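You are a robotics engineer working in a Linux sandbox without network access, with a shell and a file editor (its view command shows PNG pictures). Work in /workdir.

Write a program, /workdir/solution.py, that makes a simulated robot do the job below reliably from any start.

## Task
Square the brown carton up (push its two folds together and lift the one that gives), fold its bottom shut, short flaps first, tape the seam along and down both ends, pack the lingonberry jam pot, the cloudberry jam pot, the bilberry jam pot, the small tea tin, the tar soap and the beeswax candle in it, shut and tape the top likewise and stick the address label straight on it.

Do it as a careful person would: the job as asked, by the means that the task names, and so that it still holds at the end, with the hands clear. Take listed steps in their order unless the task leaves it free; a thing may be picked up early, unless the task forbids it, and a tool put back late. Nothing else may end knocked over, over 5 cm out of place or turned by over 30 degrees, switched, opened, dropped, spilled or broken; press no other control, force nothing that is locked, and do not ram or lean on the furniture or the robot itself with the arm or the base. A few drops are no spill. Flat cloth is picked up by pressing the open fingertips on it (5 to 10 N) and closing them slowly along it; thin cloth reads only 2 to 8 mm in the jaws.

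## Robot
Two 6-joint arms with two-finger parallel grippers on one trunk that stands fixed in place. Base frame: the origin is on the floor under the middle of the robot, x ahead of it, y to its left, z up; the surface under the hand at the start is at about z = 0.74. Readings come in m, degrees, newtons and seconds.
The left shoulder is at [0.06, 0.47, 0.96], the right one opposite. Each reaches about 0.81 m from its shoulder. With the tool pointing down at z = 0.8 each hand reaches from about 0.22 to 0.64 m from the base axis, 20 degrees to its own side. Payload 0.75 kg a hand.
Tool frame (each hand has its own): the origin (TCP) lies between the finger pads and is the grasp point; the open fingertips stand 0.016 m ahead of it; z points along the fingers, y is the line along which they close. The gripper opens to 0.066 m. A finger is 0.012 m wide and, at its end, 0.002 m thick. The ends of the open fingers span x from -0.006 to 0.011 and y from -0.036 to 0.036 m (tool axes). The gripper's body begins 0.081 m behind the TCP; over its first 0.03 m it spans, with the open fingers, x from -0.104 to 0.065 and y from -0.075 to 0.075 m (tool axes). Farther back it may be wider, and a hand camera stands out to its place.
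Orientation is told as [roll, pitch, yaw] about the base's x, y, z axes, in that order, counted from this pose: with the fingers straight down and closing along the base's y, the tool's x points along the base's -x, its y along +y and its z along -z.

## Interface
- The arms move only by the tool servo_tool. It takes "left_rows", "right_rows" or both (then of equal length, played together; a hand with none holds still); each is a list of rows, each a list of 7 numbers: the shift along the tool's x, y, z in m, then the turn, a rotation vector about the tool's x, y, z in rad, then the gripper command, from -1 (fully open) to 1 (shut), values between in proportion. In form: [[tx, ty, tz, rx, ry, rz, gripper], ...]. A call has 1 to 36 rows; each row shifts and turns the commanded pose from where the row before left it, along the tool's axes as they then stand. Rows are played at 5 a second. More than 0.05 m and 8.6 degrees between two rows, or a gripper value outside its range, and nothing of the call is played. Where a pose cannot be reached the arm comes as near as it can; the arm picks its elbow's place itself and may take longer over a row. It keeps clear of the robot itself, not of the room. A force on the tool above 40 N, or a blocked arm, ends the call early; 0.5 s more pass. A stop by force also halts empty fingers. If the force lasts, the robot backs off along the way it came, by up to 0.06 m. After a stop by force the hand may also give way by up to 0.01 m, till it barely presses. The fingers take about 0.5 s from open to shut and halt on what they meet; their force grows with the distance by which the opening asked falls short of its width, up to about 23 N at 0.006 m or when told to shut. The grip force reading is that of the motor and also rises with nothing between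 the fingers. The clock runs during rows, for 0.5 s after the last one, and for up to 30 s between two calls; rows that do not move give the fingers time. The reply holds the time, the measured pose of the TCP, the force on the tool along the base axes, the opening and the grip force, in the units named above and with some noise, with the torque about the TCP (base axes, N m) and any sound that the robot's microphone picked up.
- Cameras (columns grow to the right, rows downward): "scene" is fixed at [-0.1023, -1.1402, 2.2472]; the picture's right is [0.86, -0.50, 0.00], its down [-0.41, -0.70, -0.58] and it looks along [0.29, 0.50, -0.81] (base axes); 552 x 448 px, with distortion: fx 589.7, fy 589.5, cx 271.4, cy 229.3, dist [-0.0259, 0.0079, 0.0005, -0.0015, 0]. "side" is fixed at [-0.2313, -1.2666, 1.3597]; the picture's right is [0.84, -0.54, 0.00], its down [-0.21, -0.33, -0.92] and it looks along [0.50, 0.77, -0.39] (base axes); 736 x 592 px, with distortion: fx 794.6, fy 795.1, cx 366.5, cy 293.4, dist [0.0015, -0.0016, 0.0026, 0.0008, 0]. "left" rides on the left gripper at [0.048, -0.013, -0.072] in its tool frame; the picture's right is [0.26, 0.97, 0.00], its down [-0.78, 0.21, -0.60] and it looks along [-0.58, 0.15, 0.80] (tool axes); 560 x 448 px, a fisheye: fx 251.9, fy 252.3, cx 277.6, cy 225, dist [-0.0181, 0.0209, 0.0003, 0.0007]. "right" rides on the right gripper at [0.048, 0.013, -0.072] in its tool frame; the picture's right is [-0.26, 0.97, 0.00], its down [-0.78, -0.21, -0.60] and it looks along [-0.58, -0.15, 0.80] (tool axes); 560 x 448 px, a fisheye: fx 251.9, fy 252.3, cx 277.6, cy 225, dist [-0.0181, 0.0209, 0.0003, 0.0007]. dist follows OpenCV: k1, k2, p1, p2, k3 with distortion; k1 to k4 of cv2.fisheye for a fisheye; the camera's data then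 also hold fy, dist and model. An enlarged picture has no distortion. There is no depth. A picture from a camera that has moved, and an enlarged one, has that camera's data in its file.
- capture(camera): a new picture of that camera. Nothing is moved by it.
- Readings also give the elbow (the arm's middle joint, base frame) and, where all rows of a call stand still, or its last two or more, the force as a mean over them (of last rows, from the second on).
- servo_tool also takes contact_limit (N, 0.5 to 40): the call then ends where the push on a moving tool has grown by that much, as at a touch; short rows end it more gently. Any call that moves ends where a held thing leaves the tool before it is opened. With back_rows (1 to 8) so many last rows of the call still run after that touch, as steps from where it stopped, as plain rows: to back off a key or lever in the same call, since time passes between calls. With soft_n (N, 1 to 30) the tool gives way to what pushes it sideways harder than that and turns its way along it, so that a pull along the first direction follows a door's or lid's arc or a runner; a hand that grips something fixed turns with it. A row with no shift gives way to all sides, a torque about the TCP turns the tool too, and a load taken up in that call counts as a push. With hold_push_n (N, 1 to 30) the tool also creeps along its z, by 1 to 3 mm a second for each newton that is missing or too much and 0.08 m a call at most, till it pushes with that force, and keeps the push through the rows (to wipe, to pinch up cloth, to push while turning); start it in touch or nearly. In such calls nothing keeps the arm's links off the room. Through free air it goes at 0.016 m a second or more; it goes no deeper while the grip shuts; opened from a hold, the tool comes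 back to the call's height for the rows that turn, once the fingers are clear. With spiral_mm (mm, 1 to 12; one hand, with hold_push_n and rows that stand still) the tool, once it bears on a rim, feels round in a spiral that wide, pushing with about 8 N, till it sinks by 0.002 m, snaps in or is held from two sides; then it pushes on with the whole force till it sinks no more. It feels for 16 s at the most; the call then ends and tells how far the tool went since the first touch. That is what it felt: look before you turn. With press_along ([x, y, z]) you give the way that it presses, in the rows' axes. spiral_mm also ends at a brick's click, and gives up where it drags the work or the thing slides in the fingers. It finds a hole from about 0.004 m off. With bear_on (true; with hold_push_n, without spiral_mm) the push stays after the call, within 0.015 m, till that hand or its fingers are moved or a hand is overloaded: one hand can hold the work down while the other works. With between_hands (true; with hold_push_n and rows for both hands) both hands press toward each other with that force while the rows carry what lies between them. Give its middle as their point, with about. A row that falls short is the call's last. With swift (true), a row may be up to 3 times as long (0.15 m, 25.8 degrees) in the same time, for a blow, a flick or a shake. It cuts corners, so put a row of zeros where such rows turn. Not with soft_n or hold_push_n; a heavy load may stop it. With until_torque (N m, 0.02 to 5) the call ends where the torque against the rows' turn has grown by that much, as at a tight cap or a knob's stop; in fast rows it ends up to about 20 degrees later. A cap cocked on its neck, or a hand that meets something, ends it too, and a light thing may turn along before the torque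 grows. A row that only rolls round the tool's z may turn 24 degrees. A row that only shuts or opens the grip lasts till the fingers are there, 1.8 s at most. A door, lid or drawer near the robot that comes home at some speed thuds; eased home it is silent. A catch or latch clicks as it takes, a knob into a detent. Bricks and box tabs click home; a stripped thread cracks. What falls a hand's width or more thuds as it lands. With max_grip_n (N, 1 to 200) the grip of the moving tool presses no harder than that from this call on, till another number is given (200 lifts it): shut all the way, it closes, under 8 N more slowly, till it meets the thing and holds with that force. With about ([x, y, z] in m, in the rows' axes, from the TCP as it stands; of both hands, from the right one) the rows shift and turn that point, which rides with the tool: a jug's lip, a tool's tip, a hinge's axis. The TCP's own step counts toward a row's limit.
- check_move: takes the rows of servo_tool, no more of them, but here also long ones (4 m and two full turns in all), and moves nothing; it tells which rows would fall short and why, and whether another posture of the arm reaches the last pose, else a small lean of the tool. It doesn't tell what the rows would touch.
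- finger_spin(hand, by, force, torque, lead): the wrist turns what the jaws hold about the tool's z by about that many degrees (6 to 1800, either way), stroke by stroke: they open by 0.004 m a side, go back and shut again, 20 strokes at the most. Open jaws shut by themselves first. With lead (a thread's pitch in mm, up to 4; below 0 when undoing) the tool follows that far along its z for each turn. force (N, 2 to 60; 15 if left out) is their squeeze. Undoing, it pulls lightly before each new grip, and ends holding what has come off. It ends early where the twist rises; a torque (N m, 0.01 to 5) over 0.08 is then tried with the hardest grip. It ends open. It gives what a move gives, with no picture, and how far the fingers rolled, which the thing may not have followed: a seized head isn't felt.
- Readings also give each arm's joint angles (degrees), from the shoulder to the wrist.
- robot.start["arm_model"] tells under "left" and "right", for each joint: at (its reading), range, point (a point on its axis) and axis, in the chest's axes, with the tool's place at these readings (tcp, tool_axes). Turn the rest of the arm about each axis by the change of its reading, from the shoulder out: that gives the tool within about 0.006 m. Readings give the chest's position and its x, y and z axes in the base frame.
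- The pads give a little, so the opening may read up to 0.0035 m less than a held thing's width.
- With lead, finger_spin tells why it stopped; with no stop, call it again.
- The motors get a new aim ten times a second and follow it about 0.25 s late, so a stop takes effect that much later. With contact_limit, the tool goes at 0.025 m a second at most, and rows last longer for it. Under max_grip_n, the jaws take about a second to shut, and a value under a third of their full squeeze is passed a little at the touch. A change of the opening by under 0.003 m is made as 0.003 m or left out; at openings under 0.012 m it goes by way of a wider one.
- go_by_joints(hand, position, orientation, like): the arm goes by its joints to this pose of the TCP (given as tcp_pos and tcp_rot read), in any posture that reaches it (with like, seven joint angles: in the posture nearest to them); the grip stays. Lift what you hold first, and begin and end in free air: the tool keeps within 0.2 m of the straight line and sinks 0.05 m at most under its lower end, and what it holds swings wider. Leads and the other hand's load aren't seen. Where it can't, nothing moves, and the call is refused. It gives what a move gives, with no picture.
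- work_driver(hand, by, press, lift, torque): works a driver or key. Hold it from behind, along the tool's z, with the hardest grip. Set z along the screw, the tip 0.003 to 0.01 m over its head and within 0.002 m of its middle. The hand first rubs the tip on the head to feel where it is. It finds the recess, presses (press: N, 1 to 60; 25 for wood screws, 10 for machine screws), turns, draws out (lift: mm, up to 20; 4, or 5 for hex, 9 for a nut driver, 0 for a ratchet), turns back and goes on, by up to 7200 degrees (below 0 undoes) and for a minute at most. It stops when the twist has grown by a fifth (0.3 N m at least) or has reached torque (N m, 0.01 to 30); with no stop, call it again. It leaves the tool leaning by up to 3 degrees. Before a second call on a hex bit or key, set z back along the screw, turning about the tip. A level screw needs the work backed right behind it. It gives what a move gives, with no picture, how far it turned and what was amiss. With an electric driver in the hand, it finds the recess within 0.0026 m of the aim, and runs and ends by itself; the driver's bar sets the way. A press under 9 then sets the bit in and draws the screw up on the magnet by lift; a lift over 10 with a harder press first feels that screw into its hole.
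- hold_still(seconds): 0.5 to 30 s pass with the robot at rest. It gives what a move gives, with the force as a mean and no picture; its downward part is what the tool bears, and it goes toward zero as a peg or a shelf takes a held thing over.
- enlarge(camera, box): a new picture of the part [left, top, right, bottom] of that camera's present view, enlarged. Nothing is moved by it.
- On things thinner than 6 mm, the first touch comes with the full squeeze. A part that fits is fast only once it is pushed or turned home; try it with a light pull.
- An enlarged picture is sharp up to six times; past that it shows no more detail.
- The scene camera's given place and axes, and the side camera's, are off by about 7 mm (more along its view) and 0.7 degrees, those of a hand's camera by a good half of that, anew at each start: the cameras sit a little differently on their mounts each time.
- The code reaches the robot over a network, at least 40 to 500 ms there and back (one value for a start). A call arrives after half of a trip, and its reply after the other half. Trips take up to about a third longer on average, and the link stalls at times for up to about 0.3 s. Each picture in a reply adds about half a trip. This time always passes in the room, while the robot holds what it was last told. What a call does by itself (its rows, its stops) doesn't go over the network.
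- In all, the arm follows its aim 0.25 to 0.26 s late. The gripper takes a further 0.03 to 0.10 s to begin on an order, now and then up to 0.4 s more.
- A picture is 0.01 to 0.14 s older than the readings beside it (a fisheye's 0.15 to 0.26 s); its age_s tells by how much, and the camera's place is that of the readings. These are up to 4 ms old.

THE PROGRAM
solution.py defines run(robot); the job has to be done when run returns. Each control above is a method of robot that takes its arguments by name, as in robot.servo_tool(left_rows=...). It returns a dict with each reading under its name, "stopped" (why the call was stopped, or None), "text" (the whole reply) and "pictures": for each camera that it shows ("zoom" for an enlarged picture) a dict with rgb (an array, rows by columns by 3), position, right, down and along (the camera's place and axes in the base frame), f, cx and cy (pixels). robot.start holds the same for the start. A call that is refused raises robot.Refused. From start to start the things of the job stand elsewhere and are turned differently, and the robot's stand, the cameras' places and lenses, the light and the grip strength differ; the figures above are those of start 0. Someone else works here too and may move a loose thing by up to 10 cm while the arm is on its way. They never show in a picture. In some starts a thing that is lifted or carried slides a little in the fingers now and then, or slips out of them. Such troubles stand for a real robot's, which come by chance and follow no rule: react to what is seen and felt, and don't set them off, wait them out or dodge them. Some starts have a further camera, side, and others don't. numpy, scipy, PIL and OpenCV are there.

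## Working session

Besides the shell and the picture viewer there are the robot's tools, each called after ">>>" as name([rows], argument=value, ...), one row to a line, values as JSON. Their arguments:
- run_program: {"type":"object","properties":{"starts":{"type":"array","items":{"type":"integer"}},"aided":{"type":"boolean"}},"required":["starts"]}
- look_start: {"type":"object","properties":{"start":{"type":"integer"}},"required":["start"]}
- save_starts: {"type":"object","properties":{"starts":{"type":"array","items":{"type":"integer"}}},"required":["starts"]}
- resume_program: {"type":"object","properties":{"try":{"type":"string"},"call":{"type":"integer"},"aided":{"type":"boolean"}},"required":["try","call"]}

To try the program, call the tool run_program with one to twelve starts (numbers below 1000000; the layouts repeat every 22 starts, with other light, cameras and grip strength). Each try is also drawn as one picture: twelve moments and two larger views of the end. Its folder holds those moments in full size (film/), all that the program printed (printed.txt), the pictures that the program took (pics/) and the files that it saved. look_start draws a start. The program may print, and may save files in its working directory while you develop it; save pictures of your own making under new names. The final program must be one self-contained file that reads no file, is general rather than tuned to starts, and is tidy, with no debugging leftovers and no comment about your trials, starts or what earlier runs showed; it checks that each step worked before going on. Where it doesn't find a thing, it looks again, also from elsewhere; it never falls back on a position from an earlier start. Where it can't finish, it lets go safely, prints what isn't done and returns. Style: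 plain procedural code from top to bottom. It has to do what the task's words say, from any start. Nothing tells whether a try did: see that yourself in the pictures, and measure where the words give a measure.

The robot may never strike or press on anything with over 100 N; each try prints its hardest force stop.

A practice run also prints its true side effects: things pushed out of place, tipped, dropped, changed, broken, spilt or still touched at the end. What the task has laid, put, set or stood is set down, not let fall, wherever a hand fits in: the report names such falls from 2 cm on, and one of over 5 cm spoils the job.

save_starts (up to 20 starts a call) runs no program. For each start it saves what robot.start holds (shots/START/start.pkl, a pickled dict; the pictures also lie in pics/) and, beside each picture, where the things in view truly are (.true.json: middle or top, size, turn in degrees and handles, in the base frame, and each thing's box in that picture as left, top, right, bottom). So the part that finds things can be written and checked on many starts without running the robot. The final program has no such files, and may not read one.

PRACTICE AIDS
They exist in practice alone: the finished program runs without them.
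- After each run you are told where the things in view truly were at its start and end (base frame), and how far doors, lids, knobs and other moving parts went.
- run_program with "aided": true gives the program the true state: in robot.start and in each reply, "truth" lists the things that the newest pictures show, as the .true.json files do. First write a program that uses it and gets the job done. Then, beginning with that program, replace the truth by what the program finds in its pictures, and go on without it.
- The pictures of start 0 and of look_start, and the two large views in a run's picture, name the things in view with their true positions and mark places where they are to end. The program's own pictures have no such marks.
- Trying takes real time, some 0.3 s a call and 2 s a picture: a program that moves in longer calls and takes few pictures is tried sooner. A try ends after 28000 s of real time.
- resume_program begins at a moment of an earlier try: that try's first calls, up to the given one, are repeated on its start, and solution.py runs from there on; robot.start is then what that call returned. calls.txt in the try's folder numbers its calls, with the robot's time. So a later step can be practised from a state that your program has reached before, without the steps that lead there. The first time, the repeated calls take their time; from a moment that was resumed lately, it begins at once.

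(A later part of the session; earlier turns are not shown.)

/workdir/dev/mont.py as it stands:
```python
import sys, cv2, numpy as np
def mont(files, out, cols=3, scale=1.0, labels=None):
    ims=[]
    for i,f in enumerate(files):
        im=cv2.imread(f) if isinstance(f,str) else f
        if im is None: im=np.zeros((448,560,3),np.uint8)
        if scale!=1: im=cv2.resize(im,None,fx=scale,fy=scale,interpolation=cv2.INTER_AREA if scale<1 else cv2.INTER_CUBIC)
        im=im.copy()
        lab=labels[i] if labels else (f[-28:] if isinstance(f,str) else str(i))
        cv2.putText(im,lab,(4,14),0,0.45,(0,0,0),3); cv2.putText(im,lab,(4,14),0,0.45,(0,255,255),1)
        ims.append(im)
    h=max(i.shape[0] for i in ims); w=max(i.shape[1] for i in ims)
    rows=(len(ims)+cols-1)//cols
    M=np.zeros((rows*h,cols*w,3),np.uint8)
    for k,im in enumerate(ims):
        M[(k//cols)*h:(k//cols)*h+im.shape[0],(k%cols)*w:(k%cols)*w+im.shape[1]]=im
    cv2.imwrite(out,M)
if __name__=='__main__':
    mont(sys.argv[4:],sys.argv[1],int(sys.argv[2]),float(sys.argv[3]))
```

View /workdir/v/a.png

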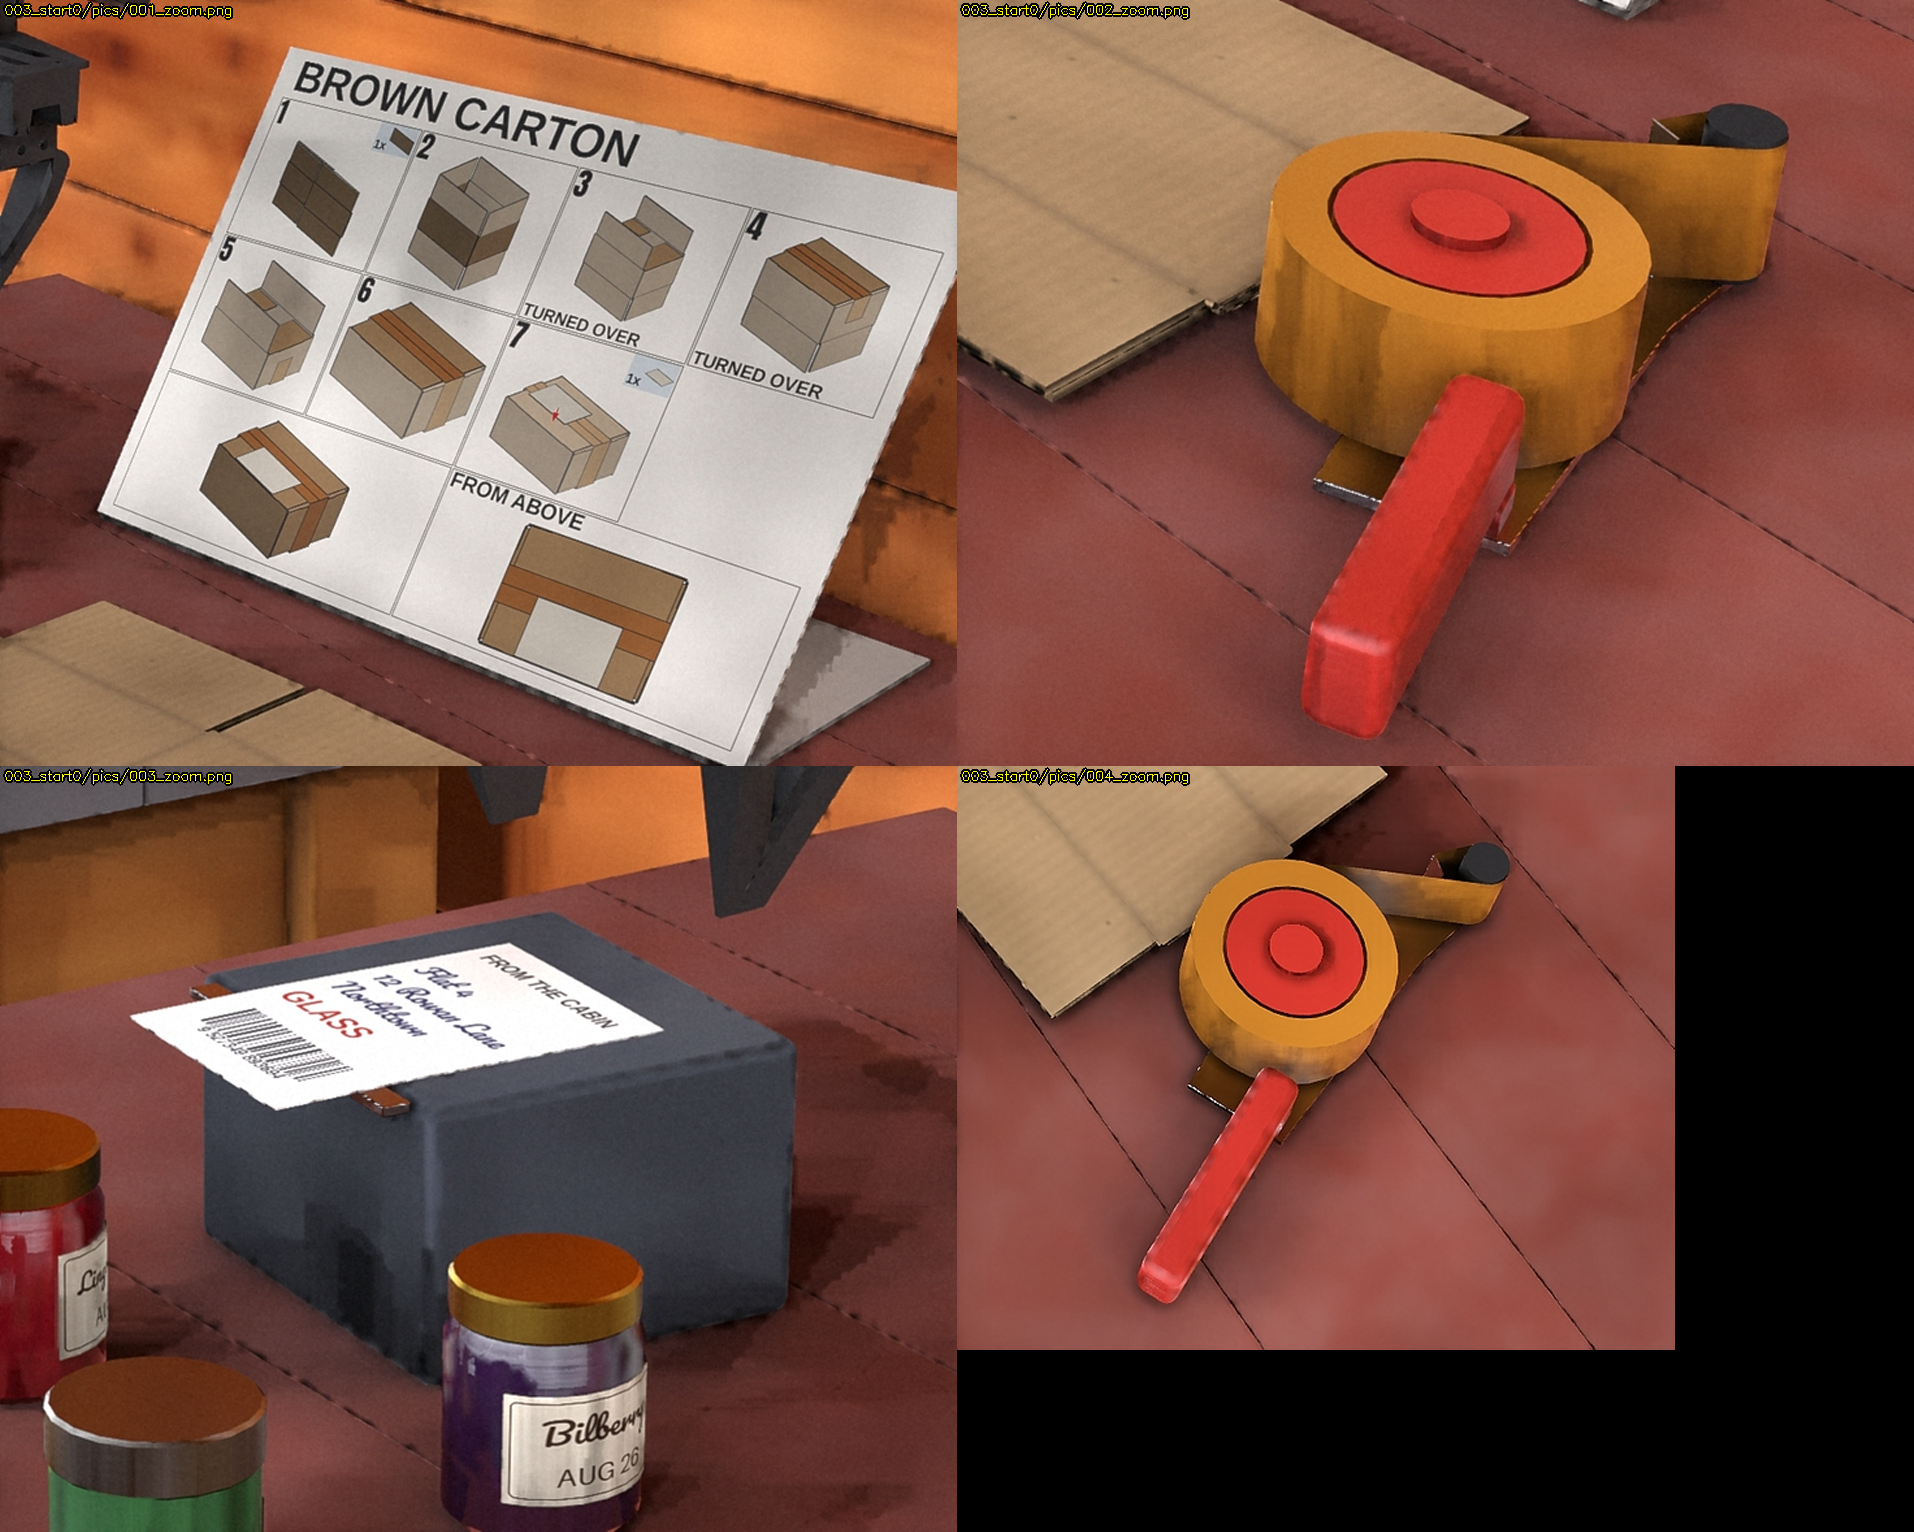

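```bash
cd /workdir; cat > dev/tab2.py <<'EOF'
import json,glob,pickle,numpy as np
for nm in ('red tape gun','label feeder','brown carton','brown carton right wall','brown carton back top flap'):
  for s in range(40):
    T={}
    for f in glob.glob(f'shots/{s}/pics/*.true.json'):
        for t in json.load(open(f))['things']: T.setdefault(t['name'],t)
    if nm in T and (s<22 or nm!='brown carton'):
        t=dict(T[nm]); t.pop('box',None); t.pop('name')
        print(s,nm,t)
EOF
python3 dev/tab2.py | cut -c1-260 | awk '{c[$2$3$4]++; if (c[$2$3$4]<=24) print}' | head -90
```

```text
2 red tape gun {'centre': [0.414, -0.603, 0.769], 'size': [0.307, 0.125, 0.058], 'yaw': 14.0, 'tilt': 0, 'foot_top_z': [0.74, 0.798], 'handles': [[0.328, -0.643, 0.769]]}
2 label feeder {'centre': [0.536, -0.021, 0.777], 'size': [0.12, 0.118, 0.075], 'yaw': -89.0, 'tilt': 0, 'foot_top_z': [0.74, 0.815]}
7 label feeder {'centre': [0.607, -0.076, 0.777], 'size': [0.12, 0.118, 0.075], 'yaw': -108.0, 'tilt': 0, 'foot_top_z': [0.74, 0.815]}
18 label feeder {'centre': [0.681, 0.13, 0.777], 'size': [0.12, 0.118, 0.075], 'yaw': -90.0, 'tilt': 0, 'foot_top_z': [0.74, 0.815]}
19 label feeder {'centre': [0.599, -0.023, 0.777], 'size': [0.12, 0.118, 0.075], 'yaw': -95.0, 'tilt': 0, 'foot_top_z': [0.74, 0.815]}
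21 label feeder {'centre': [0.614, -0.027, 0.777], 'size': [0.12, 0.118, 0.075], 'yaw': -88.0, 'tilt': 0, 'foot_top_z': [0.74, 0.815]}
22 label feeder {'centre': [0.625, -0.048, 0.777], 'size': [0.12, 0.118, 0.075], 'yaw': -94.0, 'tilt': 0, 'foot_top_z': [0.74, 0.815]}
23 label feeder {'centre': [0.631, -0.02, 0.777], 'size': [0.12, 0.118, 0.075], 'yaw': -90.0, 'tilt': 0, 'foot_top_z': [0.74, 0.815]}
24 label feeder {'centre': [0.536, -0.021, 0.777], 'size': [0.12, 0.118, 0.075], 'yaw': -89.0, 'tilt': 0, 'foot_top_z': [0.74, 0.815]}
25 label feeder {'centre': [0.631, -0.02, 0.777], 'size': [0.12, 0.118, 0.075], 'yaw': -90.0, 'tilt': 0, 'foot_top_z': [0.74, 0.815]}
26 label feeder {'centre': [0.57, 0.023, 0.777], 'size': [0.12, 0.118, 0.075], 'yaw': -110.0, 'tilt': 0, 'foot_top_z': [0.74, 0.815]}
27 label feeder {'centre': [0.568, -0.015, 0.777], 'size': [0.12, 0.118, 0.075], 'yaw': -70.0, 'tilt': 0, 'foot_top_z': [0.74, 0.815]}
28 label feeder {'centre': [0.627, 0.134, 0.777], 'size': [0.12, 0.118, 0.075], 'yaw': -101.0, 'tilt': 0, 'foot_top_z': [0.74, 0.815]}
36 label feeder {'centre': [0.642, 0.108, 0.777], 'size': [0.12, 0.118, 0.075], 'yaw': -100.0, 'tilt': 0, 'foot_top_z': [0.74, 0.815]}
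37 label feeder {'centre': [0.675, -0.126, 0.777], 'size': [0.12, 0.118, 0.075], 'yaw': -102.0, 'tilt': 0, 'foot_top_z': [0.74, 0.815]}
39 label feeder {'centre': [0.59, 0.074, 0.777], 'size': [0.12, 0.118, 0.075], 'yaw': -75.0, 'tilt': 0, 'foot_top_z': [0.74, 0.815]}
1 brown carton {'centre': [0.45, -0.275, 0.742], 'size': [0.21, 0.096, 0.004], 'yaw': -90.0, 'tilt': 0, 'foot_top_z': [0.74, 0.743]}
2 brown carton {'centre': [0.341, -0.328, 0.742], 'size': [0.21, 0.096, 0.004], 'yaw': -5.0, 'tilt': 0, 'foot_top_z': [0.74, 0.743]}
3 brown carton {'centre': [0.45, -0.275, 0.742], 'size': [0.21, 0.096, 0.004], 'yaw': -90.0, 'tilt': 0, 'foot_top_z': [0.74, 0.743]}
4 brown carton {'centre': [0.429, -0.24, 0.742], 'size': [0.21, 0.096, 0.004], 'yaw': -86.0, 'tilt': 0, 'foot_top_z': [0.74, 0.743]}
5 brown carton {'centre': [0.456, -0.353, 0.742], 'size': [0.21, 0.096, 0.004], 'yaw': -82.0, 'tilt': 0, 'foot_top_z': [0.74, 0.743]}
6 brown carton {'centre': [0.454, -0.194, 0.742], 'size': [0.21, 0.096, 0.004], 'yaw': -81.0, 'tilt': 0, 'foot_top_z': [0.74, 0.743]}
7 brown carton {'centre': [0.394, -0.416, 0.742], 'size': [0.21, 0.096, 0.004], 'yaw': -92.0, 'tilt': 0, 'foot_top_z': [0.74, 0.743]}
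9 brown carton {'centre': [0.448, -0.206, 0.742], 'size': [0.21, 0.096, 0.004], 'yaw': -69.0, 'tilt': 0, 'foot_top_z': [0.74, 0.743]}
10 brown carton {'centre': [0.468, -0.327, 0.742], 'size': [0.21, 0.096, 0.004], 'yaw': -92.0, 'tilt': 0, 'foot_top_z': [0.74, 0.743]}
11 brown carton {'centre': [0.463, -0.125, 0.742], 'size': [0.21, 0.096, 0.004], 'yaw': -96.0, 'tilt': 0, 'foot_top_z': [0.74, 0.743]}
13 brown carton {'centre': [0.45, -0.375, 0.742], 'size': [0.21, 0.096, 0.004], 'yaw': -90.0, 'tilt': 0, 'foot_top_z': [0.74, 0.743]}
14 brown carton {'centre': [0.492, -0.179, 0.742], 'size': [0.21, 0.096, 0.004], 'yaw': -90.0, 'tilt': 0, 'foot_top_z': [0.74, 0.743]}
17 brown carton {'centre': [0.408, -0.238, 0.742], 'size': [0.21, 0.096, 0.004], 'yaw': -103.0, 'tilt': 0, 'foot_top_z': [0.74, 0.743]}
20 brown carton {'centre': [0.413, -0.228, 0.742], 'size': [0.21, 0.096, 0.004], 'yaw': -119.0, 'tilt': 0, 'foot_top_z': [0.74, 0.743]}
21 brown carton {'centre': [0.453, -0.323, 0.742], 'size': [0.21, 0.096, 0.004], 'yaw': -95.0, 'tilt': 0, 'foot_top_z': [0.74, 0.743]}
1 brown carton right wall {'centre': [0.45, -0.455, 0.744], 'moves': 'turns', 'axis': [-1.0, 0.0, 0.0], 'pivot': [0.45, -0.38, 0.743], 'now': 2.0, 'shut_open': [90.0, 0.0]}
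5 brown carton right wall {'centre': [0.479, -0.532, 0.744], 'moves': 'turns', 'axis': [-0.99, -0.13, 0.0], 'pivot': [0.469, -0.457, 0.743], 'now': 2.0, 'shut_open': [90.0, 0.0]}
10 brown carton right wall {'centre': [0.463, -0.507, 0.744], 'moves': 'turns', 'axis': [-1.0, 0.03, 0.0], 'pivot': [0.465, -0.432, 0.743], 'now': 2.0, 'shut_open': [90.0, 0.0]}
11 brown carton right wall {'centre': [0.446, -0.304, 0.744], 'moves': 'turns', 'axis': [-1.0, 0.1, 0.0], 'pivot': [0.453, -0.23, 0.743], 'now': 2.0, 'shut_open': [90.0, 0.0]}
12 brown carton right wall {'centre': [0.437, -0.31, 0.744], 'moves': 'turns', 'axis': [-0.94, 0.33, 0.0], 'pivot': [0.462, -0.239, 0.743], 'now': 2.0, 'shut_open': [90.0, 0.0]}
14 brown carton right wall {'centre': [0.491, -0.359, 0.744], 'moves': 'turns', 'axis': [-1.0, 0.01, 0.0], 'pivot': [0.492, -0.284, 0.743], 'now': 2.0, 'shut_open': [90.0, 0.0]}
18 brown carton right wall {'centre': [0.5, -0.305, 0.744], 'moves': 'turns', 'axis': [-1.0, 0.0, 0.0], 'pivot': [0.5, -0.23, 0.743], 'now': 2.0, 'shut_open': [90.0, 0.0]}
19 brown carton right wall {'centre': [0.482, -0.493, 0.744], 'moves': 'turns', 'axis': [-0.96, 0.26, 0.0], 'pivot': [0.502, -0.42, 0.743], 'now': 2.0, 'shut_open': [90.0, 0.0]}
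32 brown carton right wall {'centre': [0.463, -0.507, 0.744], 'moves': 'turns', 'axis': [-1.0, 0.03, 0.0], 'pivot': [0.465, -0.432, 0.743], 'now': 2.0, 'shut_open': [90.0, 0.0]}
34 brown carton right wall {'centre': [0.437, -0.31, 0.744], 'moves': 'turns', 'axis': [-0.94, 0.33, 0.0], 'pivot': [0.462, -0.239, 0.743], 'now': 2.0, 'shut_open': [90.0, 0.0]}
35 brown carton right wall {'centre': [0.45, -0.555, 0.744], 'moves': 'turns', 'axis': [-1.0, 0.0, 0.0], 'pivot': [0.45, -0.48, 0.743], 'now': 2.0, 'shut_open': [90.0, 0.0]}
38 brown carton right wall {'centre': [0.53, -0.457, 0.744], 'moves': 'turns', 'axis': [-0.99, -0.14, 0.0], 'pivot': [0.52, -0.383, 0.743], 'now': 2.0, 'shut_open': [90.0, 0.0]}
12 brown carton back top flap {'centre': [0.529, -0.31, 0.751], 'handles': [[0.557, -0.32, 0.751]], 'moves': 'turns', 'axis': [0.33, 0.94, 0.0], 'pivot': [0.492, -0.298, 0.751], 'now': 0.0, 'shut_open': [90.0, 0.0]}
20 brown carton back top flap {'centre': [0.416, -0.401, 0.751], 'handles': [[0.442, -0.416, 0.751]], 'moves': 'turns', 'axis': [0.49, 0.87, 0.0], 'pivot': [0.382, -0.383, 0.751], 'now': 0.0, 'shut_open': [90.0, 0.0]}
21 brown carton back top flap {'centre': [0.526, -0.48, 0.751], 'handles': [[0.556, -0.482, 0.751]], 'moves': 'turns', 'axis': [0.09, 1.0, 0.0], 'pivot': [0.488, -0.476, 0.751], 'now': 0.0, 'shut_open': [90.0, 0.0]}
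```

```bash
cd /workdir; pip list 2>/dev/null | head -40
cat > solution.py <<'EOF'
import numpy as np, time
def run(robot):
    def show(r):
        print(r['t'], r['right_tcp_pos'], r['right_tcp_rot'], r['right_force'], r['right_finger_gap'], r['stopped'], list(r['pictures']), round(time.time()-t0,1))
    t0=time.time()
    show(robot.start)
    z=[0,0,0,0,0,0,-1]
    r=robot.servo_tool(right_rows=[z]); show(r); print(r['text']); print(r.keys())
    for k in range(2):
        r=robot.servo_tool(right_rows=[z]); show(r)
    r=robot.servo_tool(right_rows=[[0,0,0.02,0,0,0,-1]]*5); show(r)
    r=robot.servo_tool(right_rows=[z]); show(r)
    r=robot.servo_tool(right_rows=[[0,0,-0.02,0,0,0,-1]]*5); show(r)
    r=robot.servo_tool(right_rows=[[0,0.002,0,0,0,0,-1]]); show(r)
    r=robot.servo_tool(right_rows=[[0,0.002,0,0,0,0,-1]]); show(r)
    r=robot.servo_tool(right_rows=[[0,0.002,0,0,0,0,-1]]); show(r)
    r=robot.servo_tool(right_rows=[[0,0.002,0,0,0,0,-1]]); show(r)
    r=robot.servo_tool(right_rows=[[0,-0.01,0,0,0,0,-1]]*25+[z]*11); show(r)
    r=robot.hold_still(seconds=5); show(r)
    r=robot.capture(camera='right'); print(r['text'], r.keys(), round(time.time()-t0,1))
    r=robot.check_move(right_rows=[[0,-1,0,0,0,0,-1]]); print(r, round(time.time()-t0,1))
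    r=robot.go_by_joints(hand='right',position=[0.4,-0.4,1.0],orientation=[0,0,0]); show(r); print(r['text'])
    r=robot.go_by_joints(hand='right',position=[0.4,-0.4,1.0],orientation=[20,-30,40]); show(r); print(r['text'])
    print([a for a in dir(robot) if not a.startswith('_')])
EOF
```

```text
(no output)
```

>>> run_program(starts=[0])

```text
start 0: the program ran to its end; ended at 31 s after 16 calls; force stops 0; side effects: none; picture: runs/004_start0/film.png
truly, at the start (base frame, m): lingonberry jam pot middle [0.489, -0.037, 0.771], turned 61.0 degrees; brown carton inside top [0.466, -0.408, 0.818], turned -84.0 degrees; cloudberry jam pot middle [0.441, 0.077, 0.771], turned 95.0 degrees; bilberry jam pot middle [0.554, -0.177, 0.771], turned 4.0 degrees; small tea tin middle [0.429, -0.203, 0.774], turned 118.0 degrees; tar soap middle [0.326, 0.108, 0.753], turned 143.0 degrees; beeswax candle middle [0.387, -0.046, 0.769], turned 60.0 degrees; address label middle [0.599, -0.046, 0.815], turned -94.0 degrees; brown carton left bottom flap middle [0.423, -0.383, 0.748], turned to 0.0 degrees (shut 90.0, open 0.0); brown carton front bottom flap middle [0.422, -0.413, 0.742], turned to 0.0 degrees (shut 90.0, open 0.0); brown carton left wall middle [0.505, -0.374, 0.748], turned to 2.0 degrees (shut 90.0, open 0.0); brown carton back bottom flap middle [0.437, -0.562, 0.751], turned to 0.0 degrees (shut 90.0, open 0.0); brown carton back wall middle [0.523, -0.553, 0.751], turned to 178.0 degrees (shut 90.0, open 0.0); brown carton left top flap middle [0.587, -0.366, 0.748], turned to 0.0 degrees (shut 90.0, open 0.0); brown carton right bottom flap middle [0.444, -0.592, 0.744], turned to -0.0 degrees (shut 90.0, open 0.0); brown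 carton front top flap middle [0.594, -0.396, 0.742], turned to 0.0 degrees (shut 90.0, open 0.0)
truly, at the end (base frame, m): lingonberry jam pot middle [0.489, -0.037, 0.771], turned 61.0 degrees; brown carton inside top [0.466, -0.408, 0.818], turned -84.0 degrees; cloudberry jam pot middle [0.441, 0.077, 0.771], turned 95.0 degrees; bilberry jam pot middle [0.554, -0.177, 0.771], turned 4.0 degrees; small tea tin middle [0.429, -0.203, 0.774], turned 118.0 degrees; tar soap middle [0.326, 0.108, 0.753], turned 143.0 degrees; beeswax candle middle [0.387, -0.046, 0.769], turned 60.0 degrees; address label middle [0.599, -0.046, 0.815], turned -94.0 degrees; brown carton left bottom flap middle [0.423, -0.383, 0.748], turned to 0.0 degrees (shut 90.0, open 0.0); brown carton front bottom flap middle [0.422, -0.413, 0.742], turned to 0.0 degrees (shut 90.0, open 0.0); brown carton left wall middle [0.505, -0.374, 0.748], turned to 2.0 degrees (shut 90.0, open 0.0); brown carton back bottom flap middle [0.437, -0.562, 0.751], turned to 0.0 degrees (shut 90.0, open 0.0); brown carton back wall middle [0.523, -0.553, 0.751], turned to 178.0 degrees (shut 90.0, open 0.0); brown carton left top flap middle [0.587, -0.366, 0.748], turned to 0.0 degrees (shut 90.0, open 0.0); brown carton right bottom flap middle [0.444, -0.592, 0.744], turned to -0.0 degrees (shut 90.0, open 0.0); brown carton front top flap middle [0.594, -0.396, 0.742], turned to 0.0 degrees (shut 90.0, open 0.0)
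truly, parts that move: brown carton left bottom flap turns from 90 (shut) to 0 (open) degrees: 0 at the start, 0 to 0 on the way, 0 at the end; brown carton front bottom flap turns from 90 (shut) to 0 (open) degrees: 0 at the start, 0 to 0 on the way, 0 at the end; brown carton left wall turns from 90 (shut) to 0 (open) degrees: 2 at the start, 2 to 2 on the way, 2 at the end; brown carton back bottom flap turns from 90 (shut) to 0 (open) degrees: 0 at the start, 0 to 0 on the way, 0 at the end; brown carton back wall turns from 90 (shut) to 0 (open) degrees: 178 at the start, 178 to 178 on the way, 178 at the end; brown carton left top flap turns from 90 (shut) to 0 (open) degrees: 0 at the start, 0 to 0 on the way, 0 at the end; brown carton right bottom flap turns from 90 (shut) to 0 (open) degrees: -0 at the start, -0 to -0 on the way, -0 at the end; brown carton front top flap turns from 90 (shut) to 0 (open) degrees: 0 at the start, 0 to 0 on the way, 0 at the end
66 None [] 4.9
8.8 [0.4025, -0.4105, 1.0067] [-0.2, 1.8, -0.1] [0.4, -0.4, -4.4] 0.066 None [] 5.6
9.8 [0.4027, -0.4078, 1.0077] [-0.2, 1.6, 0.0] [2.2, -0.5, -3.9] 0.066 None [] 6.2
10.9 [0.4025, -0.4061, 1.008] [-0.2, 1.6, 0.0] [0.7, 0.0, -2.6] 0.066 None [] 6.8
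11.9 [0.4023, -0.4043, 1.0082] [-0.2, 1.6, -0.1] [-0.4, 0.0, -3.3] 0.066 None [] 7.5
19.9 [0.4023, -0.6505, 1.0125] [0.5, 0.7, 0.0] [-6.6, 4.4, -3.0] 0.066 None [] 12.5
25.8 [0.4028, -0.6507, 1.0129] [0.5, 0.7, 0.0] [-4.3, 2.3, -1.5] 0.066 None [] 16.1
taken dict_keys(['stopped', 'text', 'taken', 'pictures']) 17.2
{'stopped': None, 'text': 'right hand would fall short: row 1 (row 1: the arm is stretched; short by 0.755 m and 0.0 degrees; no clear posture reaches the last pose from here)', 'right hand would fall short': 'row 1 (row 1: the arm is stretched; short by 0.755 m and 0.0 degrees; no clear posture reaches the last pose from here)', 'pictures': {}} 17.5
28.4 [0.4002, -0.4003, 0.9921] [-0.1, 1.4, 0.0] [10.0, 1.1, 1.4] 0.066 None [] 18.6
t: 28.4
left_tcp_pos: [0.2863, -0.0204, 0.9627]
left_tcp_rot: [0.9, 0.8, -0.3]
left_force: [0.3, -1.9, 0.7]
left_ft_torque: [0.05, -0.05, -0.01]
left_finger_gap: 0.066
left_gripper_force: 0.0
left_joint angles: [65.1, 41.9, 0.0, 44.5, 0.4, 94.8, 64.8]
left_elbow: [0.1631, 0.2478, 1.1432]
right_tcp_pos: [0.4002, -0.4003, 0.9921]
right_tcp_rot: [-0.1, 1.4, 0.0]
right_force: [10.0, 1.1, 1.4]
right_ft_torque: [-0.03, 0.21, -0.01]
right_finger_gap: 0.066
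right_gripper_force: 0.0
right_joint angles: [11.4, 0.1, 0.0, 103.0, 0.2, 78.3, 11.4]
right_elbow: [0.1189, -0.4581, 1.2599]
chest position: [-0.0001, -0.0001, 0.9598]
chest axes: [[1.0, 0.0, 0.0], [0.0, 1.0, 0.0], [0.0, 0.0, 1.0]]
30.4 [0.3987, -0.4002, 0.9917] [21.0, -28.4, 39.8] [9.5, -1.4, 0.1] 0.066 None [] 19.8
t: 30.4
left_tcp_pos: [0.2863, -0.0205, 0.9627]
left_tcp_rot: [0.9, 0.8, -0.3]
left_force: [1.2, -0.3, 0.2]
left_ft_torque: [0.05, -0.04, 0.01]
left_finger_gap: 0.066
left_gripper_force: 0.1
left_joint angles: [65.1, 41.9, 0.0, 44.5, 0.4, 94.8, 64.8]
left_elbow: [0.1631, 0.2478, 1.1432]
right_tcp_pos: [0.3987, -0.4002, 0.9917]
right_tcp_rot: [21.0, -28.4, 39.8]
right_force: [9.5, -1.4, 0.1]
right_ft_torque: [-0.03, 0.19, 0.16]
right_finger_gap: 0.066
right_gripper_force: 0.1
right_joint angles: [-7.6, -3.9, 0.0, 114.9, 37.1, 70.8, -66.0]
right_elbow: [0.0991, -0.475, 1.2632]
chest position: [-0.0001, -0.0001, 0.9598]
chest axes: [[1.0, 0.0, 0.0], [0.0, 1.0, 0.0], [0.0, 0.0, 1.0]]
['Refused', 'start']
```

```bash
cd /workdir; head -40 runs/004_start0/printed.txt | cut -c1-400; cat runs/004_start0/calls.txt; which gcc g++ python3; python3 -m pip list 2>/dev/null | head -30; python3 -c "import matplotlib; print(matplotlib.__version__)"
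```

```text
0.0 [0.4032, -0.4109, 1.0127] [-0.1, 0.8, 0.0] [0.8, -0.3, -0.5] 0.066 None ['scene', 'right', 'left', 'side'] 0.0
0.9 [0.4033, -0.4107, 1.0128] [-0.1, 0.8, 0.0] [-2.5, -0.7, -1.8] 0.066 None [] 0.6
t: 0.9
left_tcp_pos: [0.2862, -0.0206, 0.9631]
left_tcp_rot: [0.9, 0.7, -0.3]
left_force: [2.1, -4.7, 2.1]
left_mean force: [1.74, -3.95, 1.87]
left_ft_torque: [0.16, -0.03, -0.01]
left_finger_gap: 0.066
left_gripper_force: 0.1
left_joint angles: [65.2, 41.9, 0.0, 44.4, 0.3, 94.8, 64.8]
left_elbow: [0.1631, 0.2478, 1.1432]
right_tcp_pos: [0.4033, -0.4107, 1.0128]
right_tcp_rot: [-0.1, 0.8, 0.0]
right_force: [-2.5, -0.7, -1.8]
right_mean force: [-2.35, -0.39, -1.2]
right_ft_torque: [0.03, -0.26, 0.02]
right_finger_gap: 0.066
right_gripper_force: 0.2
right_joint angles: [9.8, -0.8, 0.0, 100.1, 0.1, 81.6, 9.7]
right_elbow: [0.1139, -0.4608, 1.261]
right joints allow a turn about the tool's z of: [160.0, -180.0]
chest position: [-0.0001, -0.0001, 0.9598]
chest axes: [[1.0, 0.0, 0.0], [0.0, 1.0, 0.0], [0.0, 0.0, 1.0]]
dict_keys(['stopped', 'text', 't', 'left_tcp_pos', 'left_tcp_rot', 'left_force', 'left_mean force', 'left_ft_torque', 'left_finger_gap', 'left_gripper_force', 'left_joint angles', 'left_elbow', 'right_tcp_pos', 'right_tcp_rot', 'right_force', 'right_mean force', 'right_ft_torque', 'right_finger_gap', 'right_gripper_force', 'right_joint angles', 'right_elbow', "right joints allow a turn about the t
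1.9 [0.4033, -0.4107, 1.0128] [-0.1, 0.8, 0.0] [-2.4, -0.2, -0.7] 0.066 None [] 1.2
3.1 [0.4033, -0.4107, 1.0128] [-0.1, 0.8, 0.0] [-1.7, -0.4, -1.2] 0.066 None [] 1.9
4.9 [0.4035, -0.4105, 0.9177] [0.0, 0.3, -0.1] [0.7, 0.2, 3.6] 0.066 None [] 3.0
5.9 [0.4033, -0.4105, 0.9164] [0.0, 0.4, -0.1] [-0.1, 0.4, 2.5] 0.066 None [] 3.6
7.8 [0.4024, -0.4107, 1.0055] [-0.2, 1.8, 0.0] [1.0, -0.1, -6.0] 0.066 None [] 4.9
8.8 [0.4025, -0.4105, 1.0067] [-0.2, 1.8, -0.1] [0.4, -0.4, -4.4] 0.066 None [] 5.6
9.8 [0.4027, -0.4078, 1.0077] [-0.2, 1.6, 0.0] [2.2, -0.5, -3.9] 0.066 None [] 6.2
10.9 [0.4025, -0.4061, 1.008] [-0.2, 1.6, 0.0] [0.7, 0.0, -2.6] 0.066 None [] 6.8
11.9 [0.4023, -0.4043, 1.0082] [-0.2, 1.6, -0.1] [-0.4, 0.0, -3.3] 0.066 None [] 7.5
19.9 [0.4023, -0.6505, 1.0125] [0.5, 0.7, 0.0] [-6.6, 4.4, -3.0] 0.066 None [] 12.5
25.8 [0.4028, -0.6507, 1.0129] [0.5, 0.7, 0.0] [-4.3, 2.3, -1.5] 0.066 None [] 16.1
taken dict_keys(['stopped', 'text', 'taken', 'pictures']) 17.2
{'stopped': None, 'text': 'right hand would fall short: row 1 (row 1: the arm is stretched; short by 0.755 m and 0.0 degrees; no clear posture reaches the last pose from here)', 'right hand would fall short': 'row 1 (row 1: the arm is stretched; short by 0.755 m and 0.0 degrees; no clear posture reaches the last pose from here)', 'pictures': {}} 17.5
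28.4 [0.4002, -0.4003, 0.9921] [-0.1, 1.4, 0.0] [10.0, 1.1, 1.4] 0.066 None [] 18.6
t: 28.4
1 0.9 s servo_tool
2 1.9 s servo_tool
3 3.1 s servo_tool
4 4.9 s servo_tool
5 5.9 s servo_tool
6 7.8 s servo_tool
7 8.8 s servo_tool
8 9.8 s servo_tool
9 10.9 s servo_tool
10 11.9 s servo_tool
11 19.9 s servo_tool
12 25.8 s hold_still
13 26.1 s capture
14 26.6 s check_move
15 28.4 s go_by_joints
16 30.4 s go_by_joints
/bin/python3
which: no gcc in (/usr/local/sbin:/usr/local/bin:/usr/sbin:/usr/bin:/sbin:/bin)
which: no g++ in (/usr/local/sbin:/usr/local/bin:/usr/sbin:/usr/bin:/sbin:/bin)
Traceback (most recent call last):
  File "<string>", line 1, in <module>
    import matplotlib; print(matplotlib.__version__)
    ^^^^^^^^^^^^^^^^^
ModuleNotFoundError: No module named 'matplotlib'
```

```bash
cd /workdir; cat > dev/geo.py <<'EOF'
import numpy as np, cv2, json, glob, pickle
from scipy.spatial.transform import Rotation as Rot
def cam_axes(p): return np.array([p['right'],p['down'],p['along']],float)
def project(p,X):
    d=(np.atleast_2d(X)-np.array(p['position']))@cam_axes(p).T
    fy=p.get('fy',p['f'])
    if p.get('model')=='fisheye':
        r=np.hypot(d[:,0],d[:,1])+1e-12; th=np.arctan2(r,d[:,2]); k=p['dist']
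        td=th*(1+k[0]*th**2+k[1]*th**4+k[2]*th**6+k[3]*th**8)
        x,y=d[:,0]*td/r,d[:,1]*td/r
    else:
        x,y=d[:,0]/d[:,2],d[:,1]/d[:,2]
        if p.get('model')=='radial':
            k=p['dist']; r2=x*x+y*y; s=1+k[0]*r2+k[1]*r2*r2
            x,y=x*s+2*k[2]*x*y+k[3]*(r2+2*x*x), y*s+k[2]*(r2+2*y*y)+2*k[3]*x*y
    return np.c_[p['cx']+p['f']*x,p['cy']+fy*y]
def rays(p,uv):
    uv=np.atleast_2d(uv).astype(float)
    x=(uv[:,0]-p['cx'])/p['f']; y=(uv[:,1]-p['cy'])/p.get('fy',p['f'])
    if p.get('model')=='fisheye':
        td=np.hypot(x,y)+1e-12; th=td.copy(); k=p['dist']
        for _ in range(8): th=td/(1+k[0]*th**2+k[1]*th**4+k[2]*th**6+k[3]*th**8)
        d=np.c_[x/td*np.sin(th),y/td*np.sin(th),np.cos(th)]
    else:
        if p.get('model')=='radial':
            k=p['dist']; x0,y0=x,y
            for _ in range(6):
                r2=x*x+y*y; s=1+k[0]*r2+k[1]*r2*r2
                x,y=(x0-2*k[2]*x*y-k[3]*(r2+2*x*x))/s,(y0-k[2]*(r2+2*y*y)-2*k[3]*x*y)/s
        d=np.c_[x,y,np.ones_like(x)]; d/=np.linalg.norm(d,axis=1)[:,None]
    return d@cam_axes(p)
def on_plane(p,uv,z):
    d=rays(p,uv); o=np.array(p['position'])
    return o+d*((z-o[2])/d[:,2])[:,None]
def topview(p,x0,x1,y0,y1,z,res):
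    xs=np.arange(x1,x0,-res); ys=np.arange(y1,y0,-res)
    X,Y=np.meshgrid(xs,ys,indexing='ij')
    uv=project(p,np.c_[X.ravel(),Y.ravel(),np.full(X.size,z)]).reshape(X.shape+(2,)).astype(np.float32)
    return cv2.remap(p['rgb'],uv[...,0],uv[...,1],cv2.INTER_LINEAR)
def load(f):
    p=json.load(open(f[:-4]+'.json')); p['rgb']=cv2.imread(f)[...,::-1].copy(); return p
def truth(s):
    T={}
    for f in glob.glob(f'/workdir/shots/{s}/pics/*.true.json'):
        for t in json.load(open(f))['things']: T.setdefault(t['name'],t)
    return T
EOF
cat > dev/t1.py <<'EOF'
import sys; sys.path.insert(0,'dev')
from geo import *; from mont import mont
from scipy.optimize import least_squares
ims=[]
for s in range(22):
    d=pickle.load(open(f'shots/{s}/start.pkl','rb'))
    for cam in ('left','right','scene','side'):
        p=d['pictures'][cam]; H,W=p['rgb'].shape[:2]
        th=[t for t in json.load(open(f'shots/{s}/pics/000_{cam}.true.json'))['things'] if 'box' in t and ('pot' in t['name'] or 'tin' in t['name'] or 'candle' in t['name'])]
        if len(th)<3: continue
        def res(v):
            q=dict(p); R=Rot.from_rotvec(v[:3]).as_matrix()
            for k in ('right','down','along'): q[k]=R@p[k]
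            q['position']=p['position']+v[3:]
            o=[]
            for t in th:
                a=np.linspace(0,6.28,24); c=np.array(t['centre']); r=t['size'][0]/2*0.97
                P=np.vstack([c+np.c_[r*np.cos(a),r*np.sin(a),np.full(24,h*t['size'][2]/2)] for h in(-1,1)])
                u=project(q,P); o+=list(np.r_[u.min(0),u.max(0)]-t['box'])
            return np.r_[o,v[3:]/0.005]
        r0=res(np.zeros(6)); r=least_squares(res,np.zeros(6),loss='soft_l1')
        if s<12: print(s,cam,len(th),'px0',np.round(np.median(np.abs(r0[:-3])),1),'px',np.round(np.median(np.abs(r.fun[:-3])),1),'rot',np.round(np.degrees(r.x[:3]),1),'d',np.round(r.x[3:]*1000))
    p=d['pictures']['scene']
    im=topview(p,0.1,0.9,-0.95,0.4,0.74,0.003)[...,::-1].copy()
    for x in (0.2,0.3): cv2.line(im,(0,int((0.9-x)/0.003)),(im.shape[1],int((0.9-x)/0.003)),(255,255,0),1)
    cv2.line(im,(int(0.4/0.003),0),(int(0.4/0.003),300),(255,255,0),1)
    ims.append(im)
mont(ims,'v/a.png',4)
EOF
python3 dev/t1.py
```

```text
0 left 5 px0 9.3 px 1.0 rot [-2.9  3.6  2.1] d [ 6. 11.  1.]
0 right 5 px0 6.8 px 3.4 rot [ 4.2 -9.7  1.4] d [-27.  -3. -62.]
0 scene 4 px0 1.1 px 0.3 rot [ 0.4  0.  -0.3] d [-0. -0.  0.]
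0 side 5 px0 3.5 px 0.5 rot [-0.1 -0.   0.5] d [ 1.  0. -0.]
1 left 4 px0 4.6 px 0.8 rot [-1.5 -0.1 -1. ] d [ 2. -1. -1.]
1 right 4 px0 13.0 px 2.0 rot [ 0.3 -8.8 -0.7] d [ -3.   7. -55.]
1 scene 5 px0 1.4 px 0.3 rot [ 0.6  0.6 -0.6] d [-0.  1.  1.]
1 side 5 px0 4.5 px 0.5 rot [ 0.1 -0.5 -0.5] d [-2. -1.  1.]
2 left 5 px0 5.1 px 1.1 rot [-0.1 -0.9 -5. ] d [ -9.   3. -10.]
2 right 3 px0 10.7 px 1.5 rot [ 5.2  3.  -8.9] d [  1.  17. -48.]
2 scene 4 px0 2.0 px 1.0 rot [0.2 0.4 0.5] d [ 0. -1.  1.]
2 side 5 px0 2.0 px 0.5 rot [ 0.2 -0.6  0.3] d [-0. -8.  3.]
3 left 5 px0 2.8 px 0.9 rot [-0.1 -2.6  1.9] d [-13.   0.  -4.]
3 right 5 px0 10.4 px 3.6 rot [ 5.2 -7.9 -1.6] d [-38.  10. -62.]
3 scene 5 px0 2.1 px 0.3 rot [-0.2  0.3  0.2] d [3. 3. 0.]
3 side 5 px0 2.7 px 0.3 rot [-0.1  0.2  0.2] d [ 0. -0. -0.]
4 left 5 px0 2.8 px 0.6 rot [ 0.2  0.8 -1. ] d [-0. -0. -7.]
4 right 4 px0 10.9 px 3.8 rot [ 5.7 -3.3 -1. ] d [  3.  -3. -66.]
4 scene 4 px0 1.4 px 0.3 rot [-0.2 -0.7  0.3] d [0. 1. 0.]
4 side 5 px0 4.7 px 0.5 rot [ 0.3 -0.1  0.3] d [-2.  3.  0.]
5 left 4 px0 7.8 px 1.2 rot [ 0.7 -1.5 -1.1] d [ -6.  10. -21.]
5 right 4 px0 16.2 px 8.9 rot [ 4.5 -5.6  2.6] d [ -2.   5. -44.]
5 scene 5 px0 1.6 px 0.6 rot [ 0.6 -0.2 -0.1] d [ 1. -1.  2.]
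5 side 5 px0 1.7 px 0.4 rot [-0.2  0.1  0.1] d [-0. -0.  1.]
6 left 5 px0 8.5 px 1.1 rot [ 0.5 -2.3 -2.8] d [-2.  0.  2.]
6 right 4 px0 9.3 px 1.4 rot [1.8 1.4 1.6] d [-0.  1. -8.]
6 scene 5 px0 3.0 px 0.4 rot [-0.2  0.2  0.5] d [1. 1. 1.]
6 side 5 px0 5.2 px 0.7 rot [-0.3  0.7  0.2] d [ 3.  3. -2.]
7 left 5 px0 7.1 px 1.2 rot [-0.9  2.2 -1.9] d [-0.  5.  9.]
7 right 5 px0 14.3 px 4.4 rot [ 4.4 -1.3 -1. ] d [  1.   8. -16.]
7 scene 4 px0 1.2 px 0.4 rot [ 0.3 -0.3 -0.6] d [-3.  2.  4.]
7 side 5 px0 4.1 px 0.5 rot [ 0.9 -0.5 -0.1] d [-9.  6.  6.]
8 right 5 px0 11.7 px 1.6 rot [ 3.5 -0.6 -1.9] d [-5.  4. -3.]
8 scene 5 px0 1.1 px 0.4 rot [ 0.4  0.3 -0.1] d [ 1. -5.  1.]
8 side 5 px0 4.1 px 0.6 rot [-0.1  0.1  0.5] d [ 0. -0.  1.]
9 left 5 px0 3.5 px 0.6 rot [ 1.3 -0.7 -0.8] d [-5. -2.  2.]
9 right 5 px0 6.7 px 2.1 rot [-1.6 -6.   3.5] d [ -9.   0. -26.]
9 scene 5 px0 3.2 px 0.2 rot [-0.6  0.5 -0.7] d [0. 0. 0.]
9 side 5 px0 1.1 px 0.5 rot [ 0.2 -0.3 -0.1] d [-1. -1. -3.]
10 left 4 px0 7.3 px 0.5 rot [-0.9 -5.2  1.8] d [ -9.  -0. -13.]
10 right 4 px0 11.2 px 4.6 rot [ 9.7 -4.6 -0.9] d [ -3.  -2. -82.]
10 scene 5 px0 5.2 px 0.4 rot [-0.2  0.7  0.5] d [ 0. -0. -0.]
10 side 4 px0 0.5 px 0.3 rot [ 0.3  0.4 -0.2] d [ 0.  1. -0.]
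11 left 4 px0 11.4 px 1.1 rot [ 2.7 -2.   0.1] d [ 0.  7. -8.]
11 right 4 px0 6.5 px 1.4 rot [-0.4 -3.9 -0.3] d [-10.   1. -32.]
11 scene 5 px0 6.0 px 0.3 rot [-0.8  0.5 -0.2] d [ 0. -2. -0.]
11 side 5 px0 1.1 px 0.4 rot [-0.1  0.  -0.2] d [-0.  3. -1.]
```

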